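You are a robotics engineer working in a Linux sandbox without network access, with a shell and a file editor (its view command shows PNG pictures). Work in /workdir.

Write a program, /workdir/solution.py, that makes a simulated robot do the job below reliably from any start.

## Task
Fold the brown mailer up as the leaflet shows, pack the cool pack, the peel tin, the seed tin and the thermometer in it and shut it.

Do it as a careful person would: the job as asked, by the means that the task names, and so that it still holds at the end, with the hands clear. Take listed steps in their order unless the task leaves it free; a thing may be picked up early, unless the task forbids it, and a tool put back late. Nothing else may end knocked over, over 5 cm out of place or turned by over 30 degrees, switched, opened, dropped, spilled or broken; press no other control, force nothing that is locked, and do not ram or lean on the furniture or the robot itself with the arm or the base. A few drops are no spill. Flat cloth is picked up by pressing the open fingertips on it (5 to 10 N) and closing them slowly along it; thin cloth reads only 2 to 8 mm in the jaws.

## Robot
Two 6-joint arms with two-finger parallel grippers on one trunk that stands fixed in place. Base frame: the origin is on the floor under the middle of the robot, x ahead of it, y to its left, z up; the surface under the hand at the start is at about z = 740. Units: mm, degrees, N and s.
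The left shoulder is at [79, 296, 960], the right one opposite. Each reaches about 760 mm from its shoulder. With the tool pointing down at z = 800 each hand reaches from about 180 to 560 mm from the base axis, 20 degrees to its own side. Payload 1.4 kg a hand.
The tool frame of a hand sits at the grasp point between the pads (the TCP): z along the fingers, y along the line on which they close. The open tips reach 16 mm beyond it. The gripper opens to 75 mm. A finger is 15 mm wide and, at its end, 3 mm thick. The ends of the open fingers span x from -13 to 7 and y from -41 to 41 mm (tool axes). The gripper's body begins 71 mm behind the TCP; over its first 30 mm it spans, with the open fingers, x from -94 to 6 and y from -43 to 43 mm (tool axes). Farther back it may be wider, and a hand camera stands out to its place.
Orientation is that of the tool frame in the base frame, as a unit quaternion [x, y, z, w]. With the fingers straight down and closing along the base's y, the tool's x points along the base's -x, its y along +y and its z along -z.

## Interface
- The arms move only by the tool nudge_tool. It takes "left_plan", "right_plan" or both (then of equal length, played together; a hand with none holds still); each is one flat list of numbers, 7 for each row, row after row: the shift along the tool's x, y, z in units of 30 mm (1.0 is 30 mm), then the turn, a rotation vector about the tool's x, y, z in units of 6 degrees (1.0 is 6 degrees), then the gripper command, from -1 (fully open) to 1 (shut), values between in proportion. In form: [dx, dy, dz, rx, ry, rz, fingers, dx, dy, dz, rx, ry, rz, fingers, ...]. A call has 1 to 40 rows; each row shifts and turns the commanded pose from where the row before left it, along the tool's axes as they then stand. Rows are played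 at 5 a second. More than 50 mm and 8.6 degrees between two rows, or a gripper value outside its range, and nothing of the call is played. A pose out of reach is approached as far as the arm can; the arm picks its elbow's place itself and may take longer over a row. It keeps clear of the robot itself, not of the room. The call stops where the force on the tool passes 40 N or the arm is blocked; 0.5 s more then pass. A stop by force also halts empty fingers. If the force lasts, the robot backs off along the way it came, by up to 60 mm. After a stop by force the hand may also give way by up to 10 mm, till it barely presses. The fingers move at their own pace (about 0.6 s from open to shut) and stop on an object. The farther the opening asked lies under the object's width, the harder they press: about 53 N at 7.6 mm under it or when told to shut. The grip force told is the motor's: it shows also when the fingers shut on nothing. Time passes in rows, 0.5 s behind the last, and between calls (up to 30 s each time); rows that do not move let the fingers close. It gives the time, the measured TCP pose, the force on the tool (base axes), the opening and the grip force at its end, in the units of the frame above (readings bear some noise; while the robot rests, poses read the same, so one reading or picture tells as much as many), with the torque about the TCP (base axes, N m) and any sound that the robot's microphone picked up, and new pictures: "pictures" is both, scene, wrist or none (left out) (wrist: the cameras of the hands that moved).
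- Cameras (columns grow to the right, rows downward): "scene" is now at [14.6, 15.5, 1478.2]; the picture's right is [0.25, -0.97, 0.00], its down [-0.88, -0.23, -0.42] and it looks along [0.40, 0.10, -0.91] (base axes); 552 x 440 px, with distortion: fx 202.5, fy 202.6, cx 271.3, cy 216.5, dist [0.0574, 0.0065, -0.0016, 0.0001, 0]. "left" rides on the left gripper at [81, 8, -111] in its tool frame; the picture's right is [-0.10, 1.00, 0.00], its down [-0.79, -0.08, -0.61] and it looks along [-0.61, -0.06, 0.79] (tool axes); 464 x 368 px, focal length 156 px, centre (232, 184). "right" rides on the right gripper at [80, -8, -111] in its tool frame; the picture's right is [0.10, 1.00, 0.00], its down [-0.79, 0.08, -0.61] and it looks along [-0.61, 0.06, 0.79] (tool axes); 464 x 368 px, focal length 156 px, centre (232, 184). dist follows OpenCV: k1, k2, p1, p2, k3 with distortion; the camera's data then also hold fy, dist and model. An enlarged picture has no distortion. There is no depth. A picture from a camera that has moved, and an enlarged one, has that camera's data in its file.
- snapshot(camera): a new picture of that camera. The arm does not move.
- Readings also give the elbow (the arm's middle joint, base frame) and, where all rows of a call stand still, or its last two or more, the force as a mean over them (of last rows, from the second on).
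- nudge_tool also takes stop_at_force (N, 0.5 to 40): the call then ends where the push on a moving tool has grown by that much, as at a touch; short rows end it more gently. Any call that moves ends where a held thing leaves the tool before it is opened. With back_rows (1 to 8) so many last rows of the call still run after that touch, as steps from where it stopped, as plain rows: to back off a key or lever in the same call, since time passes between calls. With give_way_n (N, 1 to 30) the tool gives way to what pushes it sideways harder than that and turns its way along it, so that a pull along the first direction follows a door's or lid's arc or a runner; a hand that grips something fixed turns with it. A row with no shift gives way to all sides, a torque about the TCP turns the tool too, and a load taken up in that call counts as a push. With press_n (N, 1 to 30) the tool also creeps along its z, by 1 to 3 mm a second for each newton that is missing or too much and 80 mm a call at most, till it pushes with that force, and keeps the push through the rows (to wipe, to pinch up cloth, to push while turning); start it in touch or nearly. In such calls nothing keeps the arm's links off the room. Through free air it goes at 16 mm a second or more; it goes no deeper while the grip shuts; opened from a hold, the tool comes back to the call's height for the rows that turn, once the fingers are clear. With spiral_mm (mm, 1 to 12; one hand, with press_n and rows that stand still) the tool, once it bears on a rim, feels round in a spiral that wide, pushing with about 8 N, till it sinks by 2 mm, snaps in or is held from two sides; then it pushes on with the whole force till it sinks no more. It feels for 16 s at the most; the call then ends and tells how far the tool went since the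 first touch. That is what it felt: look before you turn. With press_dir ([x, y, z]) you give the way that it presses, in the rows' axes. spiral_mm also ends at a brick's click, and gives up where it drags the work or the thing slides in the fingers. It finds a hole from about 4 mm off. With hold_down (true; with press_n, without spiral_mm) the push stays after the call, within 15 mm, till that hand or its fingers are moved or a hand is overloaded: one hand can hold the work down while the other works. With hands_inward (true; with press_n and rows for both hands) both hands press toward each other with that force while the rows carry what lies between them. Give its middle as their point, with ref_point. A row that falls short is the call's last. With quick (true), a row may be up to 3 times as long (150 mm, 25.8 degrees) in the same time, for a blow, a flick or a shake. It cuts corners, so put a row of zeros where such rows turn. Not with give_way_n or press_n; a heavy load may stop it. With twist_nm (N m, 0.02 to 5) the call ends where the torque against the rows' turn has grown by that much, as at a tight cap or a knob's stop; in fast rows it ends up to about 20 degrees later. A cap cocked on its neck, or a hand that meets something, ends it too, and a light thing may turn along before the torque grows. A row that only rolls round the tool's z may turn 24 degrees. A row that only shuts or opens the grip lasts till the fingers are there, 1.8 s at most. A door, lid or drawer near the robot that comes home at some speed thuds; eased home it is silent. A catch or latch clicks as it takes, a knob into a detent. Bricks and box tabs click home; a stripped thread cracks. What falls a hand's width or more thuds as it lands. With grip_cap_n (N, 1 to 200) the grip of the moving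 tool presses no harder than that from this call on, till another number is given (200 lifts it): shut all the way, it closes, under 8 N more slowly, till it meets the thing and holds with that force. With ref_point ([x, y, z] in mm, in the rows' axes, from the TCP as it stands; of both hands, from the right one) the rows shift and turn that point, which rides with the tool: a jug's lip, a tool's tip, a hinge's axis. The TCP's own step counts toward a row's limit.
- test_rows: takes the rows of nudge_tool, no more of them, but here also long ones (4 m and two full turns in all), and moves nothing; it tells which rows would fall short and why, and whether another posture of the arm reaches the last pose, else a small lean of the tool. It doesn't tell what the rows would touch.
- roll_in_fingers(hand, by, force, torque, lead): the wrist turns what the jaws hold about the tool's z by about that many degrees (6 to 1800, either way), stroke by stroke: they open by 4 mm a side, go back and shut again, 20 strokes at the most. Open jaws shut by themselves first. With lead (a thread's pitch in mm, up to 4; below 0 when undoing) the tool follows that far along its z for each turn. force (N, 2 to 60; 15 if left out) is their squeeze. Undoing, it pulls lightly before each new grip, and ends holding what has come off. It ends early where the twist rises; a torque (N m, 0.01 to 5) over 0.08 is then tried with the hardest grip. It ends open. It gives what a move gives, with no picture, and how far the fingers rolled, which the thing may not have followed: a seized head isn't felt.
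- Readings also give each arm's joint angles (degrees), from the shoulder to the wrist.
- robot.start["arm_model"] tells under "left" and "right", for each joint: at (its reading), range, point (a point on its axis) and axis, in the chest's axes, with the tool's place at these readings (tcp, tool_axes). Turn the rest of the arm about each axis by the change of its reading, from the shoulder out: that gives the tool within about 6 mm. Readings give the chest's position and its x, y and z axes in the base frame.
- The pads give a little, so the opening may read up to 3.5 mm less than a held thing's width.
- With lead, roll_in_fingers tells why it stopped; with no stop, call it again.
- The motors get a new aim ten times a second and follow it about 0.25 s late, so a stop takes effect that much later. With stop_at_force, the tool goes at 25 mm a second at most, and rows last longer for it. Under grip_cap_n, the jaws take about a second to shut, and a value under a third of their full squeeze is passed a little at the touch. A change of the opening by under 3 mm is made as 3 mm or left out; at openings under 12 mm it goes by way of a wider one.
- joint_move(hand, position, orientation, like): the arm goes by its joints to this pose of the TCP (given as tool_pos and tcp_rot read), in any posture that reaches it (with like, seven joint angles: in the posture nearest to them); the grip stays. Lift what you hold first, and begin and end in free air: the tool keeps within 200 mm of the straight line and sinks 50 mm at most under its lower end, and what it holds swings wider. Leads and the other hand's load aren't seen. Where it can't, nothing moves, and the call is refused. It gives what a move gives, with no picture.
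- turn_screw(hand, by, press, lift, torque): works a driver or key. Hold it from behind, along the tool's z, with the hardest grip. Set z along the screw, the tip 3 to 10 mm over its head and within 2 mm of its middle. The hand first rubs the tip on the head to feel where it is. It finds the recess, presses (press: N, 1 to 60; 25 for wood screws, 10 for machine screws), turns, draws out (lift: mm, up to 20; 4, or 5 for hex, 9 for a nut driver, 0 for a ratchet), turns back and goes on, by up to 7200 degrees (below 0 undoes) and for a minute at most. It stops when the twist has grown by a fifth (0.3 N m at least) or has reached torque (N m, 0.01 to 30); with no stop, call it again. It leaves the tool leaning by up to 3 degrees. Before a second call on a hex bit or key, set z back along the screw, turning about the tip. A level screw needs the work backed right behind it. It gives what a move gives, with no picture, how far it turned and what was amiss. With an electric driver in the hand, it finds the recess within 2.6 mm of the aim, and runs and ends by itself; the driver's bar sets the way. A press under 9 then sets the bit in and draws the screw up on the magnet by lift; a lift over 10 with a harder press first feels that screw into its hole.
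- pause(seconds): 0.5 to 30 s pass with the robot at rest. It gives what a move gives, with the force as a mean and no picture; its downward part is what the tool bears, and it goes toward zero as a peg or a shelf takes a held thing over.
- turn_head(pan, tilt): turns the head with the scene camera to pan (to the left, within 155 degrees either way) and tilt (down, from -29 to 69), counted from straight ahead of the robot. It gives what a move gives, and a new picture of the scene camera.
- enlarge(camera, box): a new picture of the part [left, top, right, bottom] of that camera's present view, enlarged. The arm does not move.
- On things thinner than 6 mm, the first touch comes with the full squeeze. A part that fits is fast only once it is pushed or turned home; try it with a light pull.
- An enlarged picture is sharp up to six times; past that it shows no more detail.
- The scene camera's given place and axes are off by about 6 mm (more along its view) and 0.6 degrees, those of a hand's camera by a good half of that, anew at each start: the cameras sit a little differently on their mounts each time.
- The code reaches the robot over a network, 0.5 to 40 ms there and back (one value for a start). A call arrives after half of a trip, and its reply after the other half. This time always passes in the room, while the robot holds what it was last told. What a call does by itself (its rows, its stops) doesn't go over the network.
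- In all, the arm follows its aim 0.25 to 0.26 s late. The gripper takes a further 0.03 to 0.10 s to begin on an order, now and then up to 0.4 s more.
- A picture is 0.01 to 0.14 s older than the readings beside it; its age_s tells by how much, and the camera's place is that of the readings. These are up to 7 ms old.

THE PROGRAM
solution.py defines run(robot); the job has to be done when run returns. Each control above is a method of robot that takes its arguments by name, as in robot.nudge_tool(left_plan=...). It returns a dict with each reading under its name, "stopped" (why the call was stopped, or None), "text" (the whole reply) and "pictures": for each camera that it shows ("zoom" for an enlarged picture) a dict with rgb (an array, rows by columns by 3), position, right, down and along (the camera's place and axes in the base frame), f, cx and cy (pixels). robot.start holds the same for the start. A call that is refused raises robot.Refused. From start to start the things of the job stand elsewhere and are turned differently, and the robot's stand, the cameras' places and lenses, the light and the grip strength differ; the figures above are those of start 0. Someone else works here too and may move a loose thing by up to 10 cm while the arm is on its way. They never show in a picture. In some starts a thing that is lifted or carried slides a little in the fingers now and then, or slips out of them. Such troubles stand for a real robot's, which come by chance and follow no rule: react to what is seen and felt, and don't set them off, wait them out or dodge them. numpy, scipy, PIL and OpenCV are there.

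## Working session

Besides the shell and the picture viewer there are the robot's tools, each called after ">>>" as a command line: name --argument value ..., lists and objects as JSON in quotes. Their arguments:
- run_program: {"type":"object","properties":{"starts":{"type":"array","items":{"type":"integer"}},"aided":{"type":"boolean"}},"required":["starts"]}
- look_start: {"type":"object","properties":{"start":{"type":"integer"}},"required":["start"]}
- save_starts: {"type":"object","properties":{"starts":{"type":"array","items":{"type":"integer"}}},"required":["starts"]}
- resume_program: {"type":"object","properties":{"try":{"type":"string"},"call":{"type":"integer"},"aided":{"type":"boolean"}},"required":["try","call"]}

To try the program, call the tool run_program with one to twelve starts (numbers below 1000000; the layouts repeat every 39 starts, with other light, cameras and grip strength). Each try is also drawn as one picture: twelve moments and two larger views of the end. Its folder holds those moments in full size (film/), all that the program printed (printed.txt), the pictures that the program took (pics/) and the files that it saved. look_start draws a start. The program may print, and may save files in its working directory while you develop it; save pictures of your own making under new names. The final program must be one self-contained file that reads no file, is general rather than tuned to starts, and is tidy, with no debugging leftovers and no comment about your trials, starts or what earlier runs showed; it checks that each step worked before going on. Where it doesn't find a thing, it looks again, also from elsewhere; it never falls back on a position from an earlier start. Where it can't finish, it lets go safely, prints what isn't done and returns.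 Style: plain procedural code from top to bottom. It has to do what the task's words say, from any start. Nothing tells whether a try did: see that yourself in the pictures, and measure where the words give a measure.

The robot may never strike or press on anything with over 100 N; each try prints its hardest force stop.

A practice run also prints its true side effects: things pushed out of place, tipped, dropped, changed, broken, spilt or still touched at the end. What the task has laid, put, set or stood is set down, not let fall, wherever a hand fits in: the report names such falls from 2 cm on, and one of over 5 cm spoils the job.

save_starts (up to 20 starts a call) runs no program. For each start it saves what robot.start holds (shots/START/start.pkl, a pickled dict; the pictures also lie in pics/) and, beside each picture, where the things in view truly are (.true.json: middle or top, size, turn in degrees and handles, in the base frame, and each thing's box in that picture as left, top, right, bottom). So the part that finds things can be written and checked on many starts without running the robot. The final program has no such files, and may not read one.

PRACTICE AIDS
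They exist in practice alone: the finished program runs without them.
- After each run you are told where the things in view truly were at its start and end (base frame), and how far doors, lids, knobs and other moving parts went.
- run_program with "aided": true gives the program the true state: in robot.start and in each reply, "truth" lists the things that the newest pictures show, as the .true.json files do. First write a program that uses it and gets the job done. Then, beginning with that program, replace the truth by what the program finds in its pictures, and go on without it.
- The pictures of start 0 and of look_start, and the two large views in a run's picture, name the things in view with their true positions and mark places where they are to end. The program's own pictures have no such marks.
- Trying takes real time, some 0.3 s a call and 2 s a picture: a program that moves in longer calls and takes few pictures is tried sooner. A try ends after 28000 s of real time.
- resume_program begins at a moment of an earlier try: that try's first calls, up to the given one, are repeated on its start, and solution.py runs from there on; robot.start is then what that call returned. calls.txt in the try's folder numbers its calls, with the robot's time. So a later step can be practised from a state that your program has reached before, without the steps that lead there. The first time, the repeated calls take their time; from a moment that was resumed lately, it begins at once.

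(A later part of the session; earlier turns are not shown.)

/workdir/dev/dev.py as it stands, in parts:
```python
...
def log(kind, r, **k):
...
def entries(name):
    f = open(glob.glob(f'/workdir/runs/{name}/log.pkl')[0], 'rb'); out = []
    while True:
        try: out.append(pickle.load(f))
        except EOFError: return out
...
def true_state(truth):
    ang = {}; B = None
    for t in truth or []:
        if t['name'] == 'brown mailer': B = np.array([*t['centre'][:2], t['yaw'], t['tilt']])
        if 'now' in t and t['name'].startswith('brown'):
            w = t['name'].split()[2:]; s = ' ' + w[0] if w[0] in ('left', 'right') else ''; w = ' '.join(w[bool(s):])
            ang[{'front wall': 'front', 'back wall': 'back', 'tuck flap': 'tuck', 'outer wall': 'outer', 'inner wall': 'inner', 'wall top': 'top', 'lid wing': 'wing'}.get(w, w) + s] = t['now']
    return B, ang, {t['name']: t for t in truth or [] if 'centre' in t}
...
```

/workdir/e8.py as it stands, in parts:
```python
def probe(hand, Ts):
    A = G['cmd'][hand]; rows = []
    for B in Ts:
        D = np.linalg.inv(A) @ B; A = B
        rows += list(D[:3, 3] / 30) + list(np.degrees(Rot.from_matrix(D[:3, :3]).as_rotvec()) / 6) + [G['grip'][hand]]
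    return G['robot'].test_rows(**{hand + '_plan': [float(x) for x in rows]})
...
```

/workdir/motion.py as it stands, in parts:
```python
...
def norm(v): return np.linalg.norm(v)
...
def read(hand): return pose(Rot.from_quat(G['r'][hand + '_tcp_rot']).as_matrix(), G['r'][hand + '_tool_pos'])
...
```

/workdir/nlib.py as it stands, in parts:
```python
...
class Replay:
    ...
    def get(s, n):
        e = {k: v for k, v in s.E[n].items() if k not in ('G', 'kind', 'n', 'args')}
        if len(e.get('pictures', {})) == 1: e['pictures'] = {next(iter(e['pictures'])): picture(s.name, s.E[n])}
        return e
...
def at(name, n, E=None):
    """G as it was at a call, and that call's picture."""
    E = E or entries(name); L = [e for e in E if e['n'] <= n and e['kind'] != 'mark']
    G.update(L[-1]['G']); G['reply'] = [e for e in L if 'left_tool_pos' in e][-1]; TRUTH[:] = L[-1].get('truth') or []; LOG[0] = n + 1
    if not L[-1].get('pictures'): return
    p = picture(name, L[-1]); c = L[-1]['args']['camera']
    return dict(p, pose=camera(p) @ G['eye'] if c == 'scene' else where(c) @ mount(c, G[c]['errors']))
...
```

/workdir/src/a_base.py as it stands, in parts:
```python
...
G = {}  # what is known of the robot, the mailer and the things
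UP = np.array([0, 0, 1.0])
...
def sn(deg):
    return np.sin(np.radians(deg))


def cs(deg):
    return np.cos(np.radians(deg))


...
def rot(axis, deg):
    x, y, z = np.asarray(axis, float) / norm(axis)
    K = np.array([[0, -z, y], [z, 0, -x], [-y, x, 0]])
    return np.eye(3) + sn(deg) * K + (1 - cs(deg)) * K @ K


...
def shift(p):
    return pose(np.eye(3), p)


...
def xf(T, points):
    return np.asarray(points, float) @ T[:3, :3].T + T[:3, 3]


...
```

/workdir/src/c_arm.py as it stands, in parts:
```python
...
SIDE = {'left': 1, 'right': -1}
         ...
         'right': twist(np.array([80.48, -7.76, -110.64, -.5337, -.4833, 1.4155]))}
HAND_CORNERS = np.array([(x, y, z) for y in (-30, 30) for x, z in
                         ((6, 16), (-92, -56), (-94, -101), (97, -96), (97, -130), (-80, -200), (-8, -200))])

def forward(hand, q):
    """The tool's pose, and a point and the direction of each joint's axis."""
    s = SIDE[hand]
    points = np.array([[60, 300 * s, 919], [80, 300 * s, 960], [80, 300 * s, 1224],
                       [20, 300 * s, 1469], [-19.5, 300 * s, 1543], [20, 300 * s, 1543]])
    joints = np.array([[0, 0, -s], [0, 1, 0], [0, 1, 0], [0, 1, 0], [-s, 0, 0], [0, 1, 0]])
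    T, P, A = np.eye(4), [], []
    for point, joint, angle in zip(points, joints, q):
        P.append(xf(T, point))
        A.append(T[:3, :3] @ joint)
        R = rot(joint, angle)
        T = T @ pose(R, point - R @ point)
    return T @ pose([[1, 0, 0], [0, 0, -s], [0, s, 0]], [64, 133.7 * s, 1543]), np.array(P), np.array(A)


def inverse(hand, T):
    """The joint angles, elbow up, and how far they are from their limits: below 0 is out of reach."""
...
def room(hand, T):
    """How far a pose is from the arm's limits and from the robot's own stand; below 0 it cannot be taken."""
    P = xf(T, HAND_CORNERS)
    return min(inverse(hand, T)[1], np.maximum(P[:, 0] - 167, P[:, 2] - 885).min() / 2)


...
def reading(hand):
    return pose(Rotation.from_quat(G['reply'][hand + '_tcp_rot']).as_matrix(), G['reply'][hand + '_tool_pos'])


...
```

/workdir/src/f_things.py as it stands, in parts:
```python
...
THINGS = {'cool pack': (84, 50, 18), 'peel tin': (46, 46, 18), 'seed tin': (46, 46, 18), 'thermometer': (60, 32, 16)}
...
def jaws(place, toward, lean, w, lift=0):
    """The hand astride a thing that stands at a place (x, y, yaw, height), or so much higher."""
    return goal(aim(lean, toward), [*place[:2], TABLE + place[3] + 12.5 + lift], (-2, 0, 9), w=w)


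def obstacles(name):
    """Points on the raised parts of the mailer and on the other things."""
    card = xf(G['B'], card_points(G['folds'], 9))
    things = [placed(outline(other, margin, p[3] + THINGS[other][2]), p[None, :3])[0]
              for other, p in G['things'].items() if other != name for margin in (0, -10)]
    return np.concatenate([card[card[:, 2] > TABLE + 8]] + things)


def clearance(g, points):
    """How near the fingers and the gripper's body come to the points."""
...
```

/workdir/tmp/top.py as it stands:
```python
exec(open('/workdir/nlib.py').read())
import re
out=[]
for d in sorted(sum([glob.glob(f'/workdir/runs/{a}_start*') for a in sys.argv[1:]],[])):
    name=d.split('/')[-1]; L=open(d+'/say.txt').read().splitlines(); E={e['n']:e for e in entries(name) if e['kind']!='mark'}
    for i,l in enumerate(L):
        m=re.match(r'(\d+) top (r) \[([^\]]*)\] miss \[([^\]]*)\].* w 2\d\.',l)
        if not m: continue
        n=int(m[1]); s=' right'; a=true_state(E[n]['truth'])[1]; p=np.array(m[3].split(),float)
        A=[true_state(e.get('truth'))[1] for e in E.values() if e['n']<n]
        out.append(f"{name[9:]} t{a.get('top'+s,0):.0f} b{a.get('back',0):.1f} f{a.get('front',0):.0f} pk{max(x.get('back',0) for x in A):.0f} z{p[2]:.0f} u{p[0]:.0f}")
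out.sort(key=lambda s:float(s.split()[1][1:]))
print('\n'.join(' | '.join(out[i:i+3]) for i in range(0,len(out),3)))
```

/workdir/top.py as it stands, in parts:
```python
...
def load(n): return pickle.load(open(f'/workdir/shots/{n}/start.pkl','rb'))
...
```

```bash
cd /workdir; cat > tmp/b.py <<'E'
exec(open('/workdir/nlib.py').read())
D=pickle.load(open('runs/119_start78/probe.pkl','rb')); rows=[]
for hand,poses,text in D:
    m=re.search(r'\(row (\d+): ([^;]*); short by ([\d.]+)',text)
    if not m:
        rows.append((hand,poses[-1],'ok')); continue
    k=int(m[1])
    if k<=5: continue
    rows.append((hand,poses[k-1],'ok')); rows.append((hand,poses[k],m[2]))
pickle.dump(rows,open('tmp/rows.pkl','wb'))
from collections import Counter
print(Counter(r[2] for r in rows))
for hand,T,w in sorted(rows,key=lambda r:-room(r[0],r[1])):
    if w!='ok' and room(hand,T)>0:
        P=xf(T,HAND_CORNERS)*[1,SIDE[hand],1]; d=norm(P[:,:2]-[65,300],axis=1); i=d.argmin()
        print(hand[0],T[:3,3].round(),'room %.0f'%room(hand,T),inverse(hand,T)[0].round(),w[-12:],'d %.0f'%d[i],i,P[i].round())
E
python3 tmp/b.py | cut -c1-150 | head -90
```

```text
Counter({'ok': 330, "the arm would meet the robot's body": 275, 'joint 6 at its end (1 is at the shoulder)': 6})
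l [272. 328. 904.] room 28 [ -8. -30. 146.  35.  89.  -2.] robot's body d 65 4 [128. 283. 970.]
l [260. 254. 904.] room 27 [ 17. -31. 146.  37. 101.  20.] robot's body d 53 11 [110. 272. 969.]
r [ 225. -279.  846.] room 24 [  7.  -8. 144.  41.  90.  -1.] robot's body d 64 11 [117. 264. 970.]
l [236. 262. 903.] room 20 [  4. -45. 153.  39.  76. -21.] robot's body d 24 4 [ 87. 311. 954.]
l [229. 248. 846.] room 19 [ 16. -13. 147.  37.  93.  18.] robot's body d 53 11 [110. 272. 957.]
l [238. 424. 903.] room 19 [-30. -35. 151.  30. 100.  15.] robot's body d 55 11 [112. 330. 951.]
l [228. 391. 905.] room 19 [-25. -30. 145.  43. 100.  22.] robot's body d 47 11 [112. 303. 982.]
l [247. 328. 903.] room 19 [-17. -44. 153.  37.  75. -21.] robot's body d 32 4 [ 89. 322. 950.]
l [241. 351. 846.] room 18 [-16. -12. 146.  34.  90.   2.] robot's body d 67 11 [117. 342. 954.]
r [ 225. -442.  903.] room 17 [-38. -37. 152.  28.  95.   7.] robot's body d 59 4 [ 96. 350. 947.]
l [271. 257. 903.] room 17 [  9. -38. 153.  28.  85.  -7.] robot's body d 54 4 [113. 275. 946.]
l [220. 338. 846.] room 17 [-17.  -6. 142.  43.  90.  12.] robot's body d 57 11 [119. 317. 975.]
l [226. 257. 765.] room 14 [ -5.   7. 157.  21.  56. -99.] robot's body d 134 5 [199. 305. 976.]
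r [ 232. -332.  805.] room 12 [-39.  12. 145.  35.  73.  54.] robot's body d 139 0 [203. 318. 792.]
r [ 233. -303.  767.] room 12 [  -2.    4.  156.   23.   74. -102.] robot's body d 135 12 [200. 287. 982.]
r [ 226. -320.  767.] room 12 [  -7.    3.  158.   23.   75. -102.] robot's body d 130 12 [195. 297. 981.]
l [231. 293. 766.] room 12 [-33.  22. 151.  20.  68.  60.] robot's body d 139 7 [203. 279. 755.]
l [211. 189. 845.] room 12 [ 36. -15. 149.  32.  89.  -4.] robot's body d 60 4 [ 95. 248. 946.]
l [209. 333. 904.] room 11 [ -3. -43. 150.  51. 108.  37.] robot's body d 45 10 [ 93. 264. 943.]
r [ 226. -349.  844.] room 11 [ 24.   0. 151.  41. 118. -65.] robot's body d 138 13 [ 191.  244. 1013.]
r [ 250. -271.  768.] room 11 [ -4.   5. 157.  18.  90. 107.] robot's body d 133 1 [190. 347. 825.]
r [ 226. -309.  844.] room 11 [-39.   7. 143.  48.  67.  50.] robot's body d 131 0 [196. 295. 833.]
l [201. 266. 906.] room 11 [ 14. -19. 137.  60.  90.  -0.] robot's body d 48 11 [ 109.  319. 1032.]
r [ 220. -263.  805.] room 11 [  6. -10. 156.  32.  68. -86.] robot's body d 130 12 [ 190.  264. 1020.]
r [ 256. -209.  768.] room 11 [ 37.  13. 147.  20.  91. -78.] robot's body d 181 7 [231. 228. 752.]
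r [ 201. -345.  906.] room 11 [-17. -18. 136.  59.  90.  -2.] robot's body d 47 11 [ 110.  289. 1032.]
r [ 220. -207.  768.] room 10 [ 34.   5. 155.  14.  81. -55.] robot's body d 124 10 [188. 319. 845.]
l [209. 415. 846.] room 10 [-47. -10. 145.  44.  94.  79.] robot's body d 154 13 [ 189.  392. 1046.]
r [ 221. -204.  764.] room 10 [  6.  10. 158.  13.  48. -92.] robot's body d 138 12 [202. 280. 967.]
l [226. 195. 803.] room 10 [ 16.  -9. 159.  17.  58. -67.] robot's body d 125 6 [190. 301. 972.]
l [246. 246. 768.] room 10 [ 17.   7. 152.  22.  76. -97.] robot's body d 157 5 [206. 230. 981.]
l [231. 429. 805.] room 10 [ -11.   -3.  160.   16.  109. -108.] robot's body d 122 5 [186. 290. 966.]
l [261. 330. 806.] room 9 [  13.   -4.  156.   25.  101. -103.] robot's body d 134 2 [186. 242. 887.]
r [ 229. -243.  766.] room 9 [   3.   10.  153.   26.   59. -107.] robot's body d 143 7 [199. 249. 749.]
l [220. 271. 768.] room 9 [ -5.   2. 160.  18.  91.  82.] robot's body d 127 13 [190. 279. 968.]
l [202. 247. 806.] room 9 [ 18.  -0. 149.  32.  90.   9.] robot's body d 48 10 [112. 290. 903.]
l [232. 390. 806.] room 9 [-34.  -1. 148.  30.  96.  69.] robot's body d 157 13 [ 207.  368. 1005.]
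l [249. 258. 767.] room 9 [-16.  11. 160.   8.  72.  91.] robot's body d 133 8 [189. 349. 793.]
l [259. 335. 804.] room 9 [ 26.   7. 157.  18. 118. -85.] robot's body d 139 6 [194. 250. 976.]
r [ 218. -426.  803.] room 8 [-22.   3. 148.  33. 125.  98.] robot's body d 165 5 [ 215.  369. 1013.]
l [245. 395. 768.] room 8 [-35.  10. 149.  20.  95.  78.] robot's body d 173 13 [221. 374. 968.]
r [ 231. -336.  767.] room 8 [-42.  23. 146.  25.  70.  53.] robot's body d 140 0 [203. 320. 754.]
l [271. 310. 805.] room 8 [ 26.   2. 156.  20. 111. -95.] robot's body d 144 1 [192. 233. 825.]
l [266. 202. 805.] room 8 [ 46.  12. 140.  32. 104. -72.] robot's body d 195 0 [245. 225. 792.]
r [ 225. -361.  803.] room 8 [  0.  -8. 159.  26. 126.  84.] robot's body d 126 5 [ 191.  312. 1012.]
l [248. 211. 805.] room 7 [ -0.  -5. 161.  18.  73. 109.] robot's body d 116 12 [176. 333. 970.]
l [225. 288. 805.] room 7 [ -5.  -9. 156.  33.  66. -90.] robot's body d 130 5 [ 195.  293. 1020.]
r [ 208. -424.  846.] room 7 [-50.  -5. 141.  43.  91.  57.] robot's body d 145 3 [209. 320. 939.]
l [220. 370. 768.] room 7 [-10.   3. 159.  18.  89. -95.] robot's body d 132 5 [197. 291. 969.]
l [193. 279. 806.] room 7 [  8.  10. 143.  40.  90.   1.] robot's body d 62 10 [124. 318. 921.]
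r [ 227. -325.  767.] room 7 [ -14.    6.  155.   27.   71. -111.] robot's body d 129 9 [191. 276. 895.]
l [202. 248. 846.] room 6 [ 23.  -9. 145.  44.  90. -12.] robot's body d 44 4 [104. 280. 975.]
r [ 220. -184.  806.] room 6 [ 24.  -5. 153.  32.  90. 112.] robot's body d 132 2 [195. 278. 908.]
r [ 204. -438.  904.] room 6 [-41. -30. 145.  40.  98.  16.] robot's body d 49 4 [104. 330. 978.]
r [ 204. -377.  845.] room 6 [-36. -19. 151.  45.  68. -84.] robot's body d 129 13 [ 137.  408. 1033.]
l [208. 273. 846.] room 6 [  6. -21. 152.  52. 100. 105.] robot's body d 108 12 [ 172.  309. 1057.]
l [197. 373. 845.] room 6 [-34. -24. 154.  43.  70. -71.] robot's body d 108 6 [ 128.  388. 1035.]
l [198. 197. 845.] room 6 [ 41. -17. 150.  43. 109.  78.] robot's body d 134 13 [ 134.  186. 1037.]
r [ 262. -227.  806.] room 6 [ 33.   1. 148.  31.  92. -96.] robot's body d 169 12 [ 184.  179. 1003.]
l [220. 411. 768.] room 6 [-42.  12. 148.  18.  92.  42.] robot's body d 115 11 [179. 311. 892.]
l [220. 262. 768.] room 6 [ -0.   2. 160.  18.  92.  83.] robot's body d 130 13 [190. 267. 968.]
r [ 209. -399.  806.] room 6 [-42.  14. 136.  40.  86.  21.] robot's body d 92 3 [147. 343. 917.]
r [ 266. -309.  768.] room 6 [-25.  10. 158.  10.  77.  98.] robot's body d 144 1 [185. 378. 801.]
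l [220. 219. 806.] room 6 [ 32.  -4. 151.  28.  83. -52.] robot's body d 116 3 [178. 325. 887.]
l [192. 277. 901.] room 6 [ 52. -45. 155.  65. 137.  83.] robot's body d 58 12 [ 100.  253. 1096.]
l [206. 266. 845.] room 6 [ 18. -22. 153.  48. 109.  86.] robot's body d 115 7 [178. 277. 828.]
l [208. 304. 846.] room 5 [ 27. -12. 151.  46. 101. -63.] robot's body d 114 0 [178. 313. 831.]
l [208. 299. 846.] room 5 [ -6. -22. 152.  48. 100.  79.] robot's body d 113 7 [178. 299. 829.]
l [208. 404. 846.] room 5 [-37. -14. 148.  38.  99.  47.] robot's body d 103 10 [167. 292. 918.]
r [ 208. -403.  846.] room 5 [ -27.  -15.  148.   49.   84. -112.] robot's body d 122 8 [186. 315. 912.]
l [208. 198. 846.] room 5 [ 43.  -5. 142.  43.  89. -41.] robot's body d 103 4 [168. 294. 974.]
l [225. 385. 805.] room 5 [-52.  19. 136.  41.  73.  44.] robot's body d 141 10 [203. 329. 931.]
l [208. 310. 846.] room 5 [-18. -18. 151.  46.  91.  65.] robot's body d 113 7 [178. 308. 830.]
l [208. 345. 846.] room 5 [ -9. -20. 152.  49.  82. -93.] robot's body d 119 5 [ 184.  291. 1055.]
l [237. 381. 767.] room 5 [-51.  26. 139.  29.  72.  51.] robot's body d 156 11 [216. 337. 924.]
l [207. 212. 845.] room 5 [ 33. -12. 146.  52. 106. 111.] robot's body d 128 9 [191. 277. 969.]
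l [242. 356. 766.] room 5 [-49.  29. 141.  27.  66.  53.] robot's body d 156 7 [217. 336. 755.]
l [207. 351. 845.] room 5 [-19. -19. 150.  50.  75. -98.] robot's body d 120 5 [ 183.  320. 1059.]
r [ 271. -302.  767.] room 5 [ 28.  14. 159.   5. 111. -96.] robot's body d 141 9 [177. 215. 827.]
r [ 220. -423.  768.] room 5 [ -27.    6.  155.   19.   88. -113.] robot's body d 135 9 [196. 330. 872.]
l [191. 348. 845.] room 5 [-25. -31. 158.  42.  74. -53.] robot's body d 78 6 [ 124.  352. 1036.]
r [ 225. -254.  802.] room 5 [-11.  -4. 158.  30.  49. -96.] robot's body d 124 12 [ 186.  323. 1005.]
l [208. 257. 846.] room 5 [ -8. -19. 154.  46.  83.  83.] robot's body d 113 13 [ 177.  288. 1044.]
r [ 192. -295.  806.] room 5 [  7.   2. 148.  36.  91.  -9.] robot's body d 39 10 [102. 289. 913.]
l [225. 234. 805.] room 4 [ 28.  -1. 149.  41. 110. 114.] robot's body d 136 9 [201. 287. 933.]
l [208. 379. 846.] room 4 [  -8.  -21.  155.   46.   95. -103.] robot's body d 106 1 [170. 285. 894.]
l [205. 222. 844.] room 4 [  11.  -13.  149.   50.   59. -101.] robot's body d 128 5 [ 189.  267. 1056.]
l [233. 302. 806.] room 4 [   6.   -8.  154.   36.   82. -105.] robot's body d 127 5 [ 187.  265. 1015.]
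l [201. 413. 806.] room 4 [-40.   0. 147.  27.  91.  10.] robot's body d 65 11 [109. 348. 927.]
```

```bash
cd /workdir; cat > tmp/c.py <<'E'
exec(open('/workdir/nlib.py').read())
from scipy.optimize import differential_evolution
rows=[r for r in pickle.load(open('tmp/rows.pkl','rb')) if 'joint' not in r[2]]
Ts=np.array([T for h,T,w in rows]); bad=np.array([w!='ok' for h,T,w in rows])
J=np.array([forward(h,inverse(h,T)[0])[1] for h,T,w in rows]); Q=np.array([inverse(h,T)[0] for h,T,w in rows])
def model(x, parts=False):
    x0,z0,r,ytip,ybody,ycam,yback=x[:7]
    C=np.array([(a,s*y,b,1) for s in(-1,1) for (a,b),y in zip(((6,16),(-92,-56),(-94,-101),(97,-96),(97,-130),(-80,-200),(-8,-200)),(ytip,ybody,ybody,ycam,ycam,yback,yback))])
    P=np.einsum('nij,kj->nki',Ts,C)[...,:3]
    d1=np.maximum(P[...,0]-x0,P[...,2]-z0).min(1)
    a,b=J[:,1][:,None],J[:,2][:,None]; u=(b-a)/264
    t=np.clip(((P-a)*u).sum(2),x[7],264); d2=norm(P-a-t[...,None]*u,axis=2).min(1)-r
    return (d1,d2) if parts else np.minimum(d1,d2)
def cost(x):
    d=model(x); return (np.maximum(d[bad],0)**1.5).sum()*3+(np.maximum(-d[~bad],0)**1.5).sum()
r=differential_evolution(cost,[(140,200),(850,930),(30,110),(20,60),(20,70),(0,50),(10,70),(-80,10)],seed=0,maxiter=150,tol=1e-4)
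print(r.x,r.fun); d=model(r.x); print(np.percentile(d[bad],[50,75,90,97,100]),np.percentile(d[~bad],[0,3,10,25,50]))
d1,d2=model(r.x,1)
for i in np.argsort(-d*bad)[:12]: print(Ts[i,:3,3].round(),Q[i].round(),d1[i].round(),d2[i].round())
print()
for i in np.argsort(d*~bad)[:8]: print(Ts[i,:3,3].round(),Q[i].round(),d1[i].round(),d2[i].round())
E
python3 tmp/c.py
```

```text
[160.2 876.   39.8  57.6  60.4  18.8  40.4 -62.6] 10035.183535277085
[-5.7  0.6  5.6 10.4 16.1] [-62.4 -31.2 -12.5  -6.3  -0.2]
[ 184. -290.  905.] [-36. -20. 144.  67.  74.  53.] 16.0 18.0
[ 230. -265.  764.] [-17.  11. 160.  15.  46. -98.] 14.0 58.0
[196. 300. 906.] [ 22. -33. 145.  68.  92. -90.] 14.0 16.0
[171. 382. 904.] [-53. -37. 147.  62.  62. -74.] 11.0 24.0
[227. 304. 901.] [-23. -65. 162.  41.  62. -28.] 15.0 11.0
[ 169. -243.  903.] [ 52. -50. 152.  62. 120.  60.] 11.0 24.0
[ 178. -401.  845.] [-47. -28. 157.  38.  72. -53.] 11.0 37.0
[169. 216. 903.] [ 63. -36. 148.  64. 125.  83.] 11.0 34.0
[184. 325. 903.] [ 16. -50. 153.  62. 123.  63.] 10.0 21.0
[ 186. -258.  902.] [-13. -45. 152.  63.  52. -74.] 10.0 20.0
[169. 222. 902.] [ 70. -27. 146.  72. 130. 108.] 10.0 31.0
[161. 396. 902.] [-79. -39. 151.  64.  47. -85.] 10.0 20.0

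[ 233. -418.  801.] [-61.  -1. 160.  10.  42. -76.] -62.0 71.0
[215. 461. 840.] [ -72.    7.  139.   48.   42. -108.] -48.0 101.0
[208. 424. 840.] [-70. -13. 157.  32.  41. -84.] -47.0 68.0
[171. 461. 846.] [-68.   7. 132.  49.  84.  36.] -43.0 79.0
[ 225. -458.  768.] [-57.  17. 142.  22.  86.  71.] -42.0 123.0
[170. 450. 805.] [-54.  -8. 155.  18.  92.   6.] -41.0 -11.0
[170. 439. 806.] [-52.  -9. 156.  20.  92.   8.] -41.0 -17.0
[240. 428. 766.] [-63.  32. 134.  30.  66.  55.] -40.0 138.0
```

```bash
cd /workdir; cat > tmp/d.py <<'E'
exec(open('/workdir/nlib.py').read())
seen={}
for d in sorted(glob.glob('runs/*_start*/log.pkl'),key=lambda s:-int(s.split('/')[1].split('_')[0])):
    n=int(d.split('start')[1].split('/')[0])
    if n%39 in seen or int(d.split('/')[1].split('_')[0])<60: continue
    f=open(d,'rb'); e=pickle.load(f)
    if e['n']!=0 or not e.get('truth'): continue
    t=true_state(e['truth'])[2]
    if not all(k in t for k in THINGS): continue
    edge=None
    try:
        for _ in range(12): edge=pickle.load(f)['G'].get('edge',edge)
    except EOFError: pass
    seen[n%39]=(n,edge,{k:(*t[k]['centre'][:2],t[k]['yaw']) for k in THINGS})
for l in sorted(seen):
    n,edge,t=seen[l]
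    print(l,n,edge,' '.join(f'{k[:4]}:{v[0]:.0f},{v[1]:.0f},{v[2]:.0f}' for k,v in t.items() if v[0]<300 or norm([v[0]-60,abs(v[1])-300])>540))
pickle.dump(seen,open('tmp/layouts.pkl','wb'))
E
python3 tmp/d.py
```

```text
0 78 None peel:207,375,32 ther:270,-282,95
1 79 252 
2 80 204 cool:296,544,-171
3 81 204 
4 82 252 
5 83 224 seed:288,-334,-133
6 84 204 ther:576,-106,179
7 85 288 peel:692,280,-113 ther:629,-244,-121
8 86 204 cool:285,324,97 seed:269,-396,84
9 87 208 
10 88 304 cool:624,457,40
11 89 204 peel:612,290,-12 ther:280,-203,164
12 90 256 seed:645,-131,-57
13 91 304 peel:692,362,-152
14 92 312 cool:591,151,30 ther:672,-282,36
15 93 204 peel:275,334,-105
16 94 204 cool:257,406,79 seed:265,-301,-75
17 95 252 seed:600,-388,-100
18 96 204 
19 97 204 peel:263,197,-123
20 98 204 cool:250,310,170 ther:245,-253,177
21 99 204 peel:610,251,120
22 100 344 peel:591,403,-72
23 62 204 cool:293,180,-122 ther:231,-273,95
24 63 252 seed:605,-152,-138
25 25 308 peel:598,354,-67
26 26 208 cool:291,179,57
27 27 204 cool:240,256,-97 seed:256,-311,71 ther:210,-443,-19
28 28 240 
29 29 244 
30 30 204 
31 70 252 cool:598,411,89
32 32 264 
33 33 204 ther:279,-261,-115
34 34 204 cool:283,240,-22
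35 35 204 
36 36 204 
37 37 292 
38 38 204 seed:286,-258,128
```

```bash
cd /workdir; cat > tmp/c.py <<'E'
exec(open('/workdir/nlib.py').read())
from scipy.optimize import differential_evolution
rows=[r for r in pickle.load(open('tmp/rows.pkl','rb')) if 'joint' not in r[2]]
Ts=np.array([T for h,T,w in rows]); bad=np.array([w!='ok' for h,T,w in rows])
J=np.array([forward(h,inverse(h,T)[0])[1] for h,T,w in rows]); Q=np.array([inverse(h,T)[0] for h,T,w in rows])
def model(x, parts=False):
    x0,z0,r,ytip,ybody,ycam,yback,t0,y0,xc,zb=x
    C=np.array([(a,s*y,b,1) for s in(-1,1) for a,y,b in ((6,ytip,16),(-20,ybody,-40),(-92,ybody,-56),(-94,ybody,-101),(xc,ycam,-96),(xc,ycam,-130),(-80,yback,-150),(-8,yback,-150),(-80,yback,zb),(-8,yback,zb))])
    P=np.einsum('nij,kj->nki',Ts,C)[...,:3]
    d1=np.max([P[...,0]-x0,P[...,2]-z0,abs(P[...,1])-y0],0).min(1)
    a,b=J[:,1][:,None],J[:,2][:,None]; u=(b-a)/264
    t=np.clip(((P-a)*u).sum(2),t0,264); d2=norm(P-a-t[...,None]*u,axis=2).min(1)-r
    return (d1,d2) if parts else np.minimum(d1,d2)
def cost(x):
    d=model(x); return (np.maximum(d[bad],0)**1.5).sum()*2+(np.maximum(-d[~bad],0)**1.5).sum()
r=differential_evolution(cost,[(140,200),(850,930),(30,110),(20,70),(20,70),(0,50),(10,70),(-80,10),(330,520),(80,115),(-290,-180)],seed=0,maxiter=200,tol=1e-4)
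print(r.x,r.fun); d=model(r.x); print(np.percentile(d[bad],[50,75,90,97,100]),np.percentile(d[~bad],[0,3,10,25,50]))
d1,d2=model(r.x,1)
for i in np.argsort(-d*bad)[:10]: print(Ts[i,:3,3].round(),Q[i].round(),d1[i].round(),d2[i].round())
print()
for i in np.argsort(d*~bad)[:8]: print(Ts[i,:3,3].round(),Q[i].round(),d1[i].round(),d2[i].round())
E
python3 tmp/c.py
```

```text
[ 168.8  871.7   52.1   39.3   59.2   10.4   70.   -14.4  451.6   87.3 -181.2] 3588.439721178108
[-4.2  0.4  3.4  9.7 15.4] [-20.2 -13.6  -7.5  -2.6   1.4]
[171. 382. 904.] [-53. -37. 147.  62.  62. -74.] 15.0 18.0
[182. 327. 905.] [ -9. -38. 146.  63. 105.  56.] 17.0 15.0
[218. 431. 768.] [-35.   9. 150.  20.  81. -84.] 14.0 65.0
[169. 216. 903.] [ 63. -36. 148.  64. 125.  83.] 15.0 13.0
[211. 397. 842.] [ -60.   -9.  150.   45.   47. -100.] 13.0 33.0
[ 182. -306.  906.] [ -2. -37. 145.  64.  79. -54.] 17.0 12.0
[ 236. -386.  800.] [ -55.   11.  147.   38.   43. -111.] 11.0 47.0
[209. 415. 846.] [-47. -10. 145.  44.  94.  79.] 11.0 51.0
[209. 461. 840.] [ -73.    7.  139.   49.   42. -110.] 10.0 67.0
[195. 446. 844.] [-59.  -9. 145.  43.  61. -88.] 10.0 54.0

[201. 189. 905.] [  3. -35. 153.  56.  67. 105.] 21.0 -20.0
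[213. 337. 768.] [-17.   3. 158.  13.  93.  23.] -19.0 29.0
[226. 272. 804.] [  4. -23. 167.  14.  78. -26.] -18.0 15.0
[238. 341. 804.] [ -9. -19. 165.  10.  99.  19.] -18.0 21.0
[242. 262. 903.] [  4. -43. 153.  38.  76. -21.] 58.0 -18.0
[181. 273. 905.] [ 12. -40. 147.  59.  83. -24.] 17.0 -16.0
[253. 328. 903.] [-16. -42. 153.  35.  76. -20.] 57.0 -15.0
[258. 282. 842.] [ 11. -41. 170.  11. 100.  12.] -15.0 18.0
```

```bash
cd /workdir; cat > tmp/a.py <<'E'
exec(open('/workdir/nlib.py').read())
at('118_start98',68)
name='cool pack'; place=G['things'][name]; pts=obstacles(name); print(G['things'])
for lean in range(-40,51,10):
    out=[]
    for off in (0,-25,25,-35,35):
        g=jaws(place,place[2]+off,lean,75); out.append('%5.1f/%5.1f/%4.0f'%(room('left',g['T']),room('left',shift(40*UP)@g['T']),clearance(g,pts)))
    g=jaws(place,place[2],lean,75)
    print(lean,*out,inverse('left',g['T'])[0].round(),[round(min(room('left',jaws([420,400,t,0],t,lean,0,l)['T']) for l in (0,80))) for t in (0,60,-60)])
E
python3 tmp/a.py
```

```text
{'cool pack': array([243.1, 310.9,  -8.8,   0. ]), 'peel tin': array([418.4, 404. ,   0. ,   0. ]), 'seed tin': array([ 505.9, -214.2,    0. ,    0. ]), 'thermometer': array([ 246.8, -252.7,   -2.6,    0. ])}
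-40  26.7/ 20.6/  30  25.3/ 24.8/  87  26.7/ 20.7/  36  23.8/ 23.8/ 110  26.7/ 21.9/  39 [  2.  52. 106.  61.  94.  -5.] [-32, -21, 12]
-30  19.3/ 24.0/  35  15.9/ 24.0/  93  17.9/ 24.0/  54  15.7/ 23.9/ 114  16.5/ 24.0/  57 [  2.  43. 116.  51.  94.  -6.] [-21, -2, 20]
-20   7.5/ 20.0/  48   6.0/ 20.0/ 100   6.4/ 20.0/  67   7.1/ 20.0/ 116   5.8/ 20.0/  71 [  1.  33. 126.  40.  93.  -7.] [2, 11, 26]
-10  -3.4/ 14.0/  50  -3.2/ 14.0/ 102  -4.2/ 14.0/  76  -0.9/ 14.0/ 116  -4.1/ 14.0/  80 [  0.  24. 136.  30.  92.  -9.] [18, 23, 32]
0 -13.2/  6.2/  60 -11.4/  6.2/ 102 -13.7/  6.2/  79  -8.1/  6.2/ 116 -13.0/  6.2/  83 [ -1.  15. 146.  19.  90. -10.] [33, 34, 36]
10 -21.4/ -3.1/  83 -18.4/ -3.1/ 102 -21.7/ -3.1/  89 -14.1/ -3.1/ 116 -20.5/ -3.1/  90 [ -3.   7. 156.   7.  88. -11.] [47, 44, 40]
20 -28.0/-13.8/ 106 -23.9/-13.8/ 102 -28.0/-13.8/ 118 -18.9/-13.8/ 116 -26.4/-13.8/ 120 [ -5.   0. 166.  -5.  85. -13.] [56, 54, 40]
30 -32.5/-25.5/ 117 -30.8/-25.5/ 103 -32.5/-25.5/ 146 -28.4/-22.2/ 116 -30.8/-25.5/ 148 [ -8.  -4. 175. -20.  82. -15.] [44, 51, 36]
40 -44.8/-35.1/ 104 -38.9/-29.8/ 110 -44.8/-35.0/ 131 -31.9/-24.8/ 116 -42.7/-32.9/ 134 [-13.   4. 185. -47.  76. -17.] [34, 44, 31]
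50 -81.9/-39.5/  94 -41.0/-39.5/ 111 -76.6/-39.5/ 121 -33.7/-33.7/ 116 -44.9/-39.5/ 124 [ -20.  111.  192. -170.   69.  -19.] [26, 38, 25]
```

```bash
cd /workdir; python3 - <<'E'
s=open('src/c_arm.py').read()
a=s.index("HAND_CORNERS = "); b=s.index("def forward(")
s=s[:a]+"""HAND_CORNERS = np.array([(x, s * y, z) for s in (-1, 1) for x, y, z in ((6, 40, 16), (-92, 56, -56), (-94, 56, -101), (97, 20, -96),
                                                                        (97, 20, -130), (-80, 50, -200), (-8, 50, -200))])


"""+s[b:]
s=s.replace('''    """How far a pose is from the arm's limits and from the robot's own stand; below 0 it cannot be taken."""
    P = xf(T, HAND_CORNERS)
    return min(inverse(hand, T)[1], np.maximum(P[:, 0] - 167, P[:, 2] - 885).min() / 2)
''','''    """How far a pose is from the arm's limits, the robot's stand and the upper arm; below 0 it cannot be taken."""
    (q, spare), P = inverse(hand, T), xf(T, HAND_CORNERS)
    x, y, z = ((P - [60, 300 * SIDE[hand], 960]) @ rot(UP, -SIDE[hand] * q[0]) - [20, 0, 0]).T
    upper_arm = np.hypot(x * cs(q[1]) - z.clip(-15) * sn(q[1]), y) - 55
    return min(spare, np.maximum(P[:, 0] - 167, P[:, 2] - 885).min() / 2, upper_arm.min() / 2)
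''')
open('src/c_arm.py','w').write(s)
E
cat > tmp/e.py <<'E'
exec(open('/workdir/nlib.py').read())
rows=[r for r in pickle.load(open('tmp/rows.pkl','rb')) if 'joint' not in r[2]]
d=np.array([room(h,T) for h,T,w in rows]); bad=np.array([w!='ok' for h,T,w in rows])
print(np.percentile(d[bad],[50,75,90,97,100]),np.percentile(d[~bad],[0,3,10,25,50]))
for i in np.argsort(-d*bad)[:8]: print(rows[i][1][:3,3].round(),inverse(*rows[i][:2])[0].round(),d[i].round())
# poses really taken in good runs that the new model would forbid
for run in ['118_start86','118_start89','118_start93','118_start95','117_start94','117_start83']:
    tag=''
    for e in entries(run):
        if e['kind']=='mark': tag=e['tag']
        elif e['kind']=='nudge_tool':
            G['reply']=e
            for h in SIDE:
                if h+'_plan' in e['args']:
                    T=reading(h); r=room(h,T)
                    if r<3 and r<inverse(h,T)[1]: print(run,e['n'],tag,h,T[:3,3].round(),round(r,1))
E
python3 tmp/e.py | head -60
```

```text
[-3.7 -0.8  1.6  4.2  9.4] [-35.7 -18.2 -11.9  -5.3  -0.8]
[ 225. -254.  802.] [-11.  -4. 158.  30.  49. -96.] 9.0
[ 225. -361.  803.] [  0.  -8. 159.  26. 126.  84.] 9.0
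[226. 195. 803.] [ 16.  -9. 159.  17.  58. -67.] 8.0
[ 218. -426.  803.] [-22.   3. 148.  33. 125.  98.] 7.0
[220. 250. 768.] [ -1.   6. 158.  18.  87.  76.] 6.0
[209. 415. 846.] [-47. -10. 145.  44.  94.  79.] 6.0
[ 230. -265.  764.] [-17.  11. 160.  15.  46. -98.] 6.0
[225. 234. 805.] [ 28.  -1. 149.  41. 110. 114.] 4.0
118_start86 292 folding the right side wall right [ 295. -162.  804.] 1.3
118_start93 349 folding the right side wall right [ 297. -164.  802.] 0.7
118_start95 283 folding the right side wall right [ 299. -150.  804.] 0.8
117_start83 321 folding the right side wall right [ 296. -157.  802.] 0.2
```

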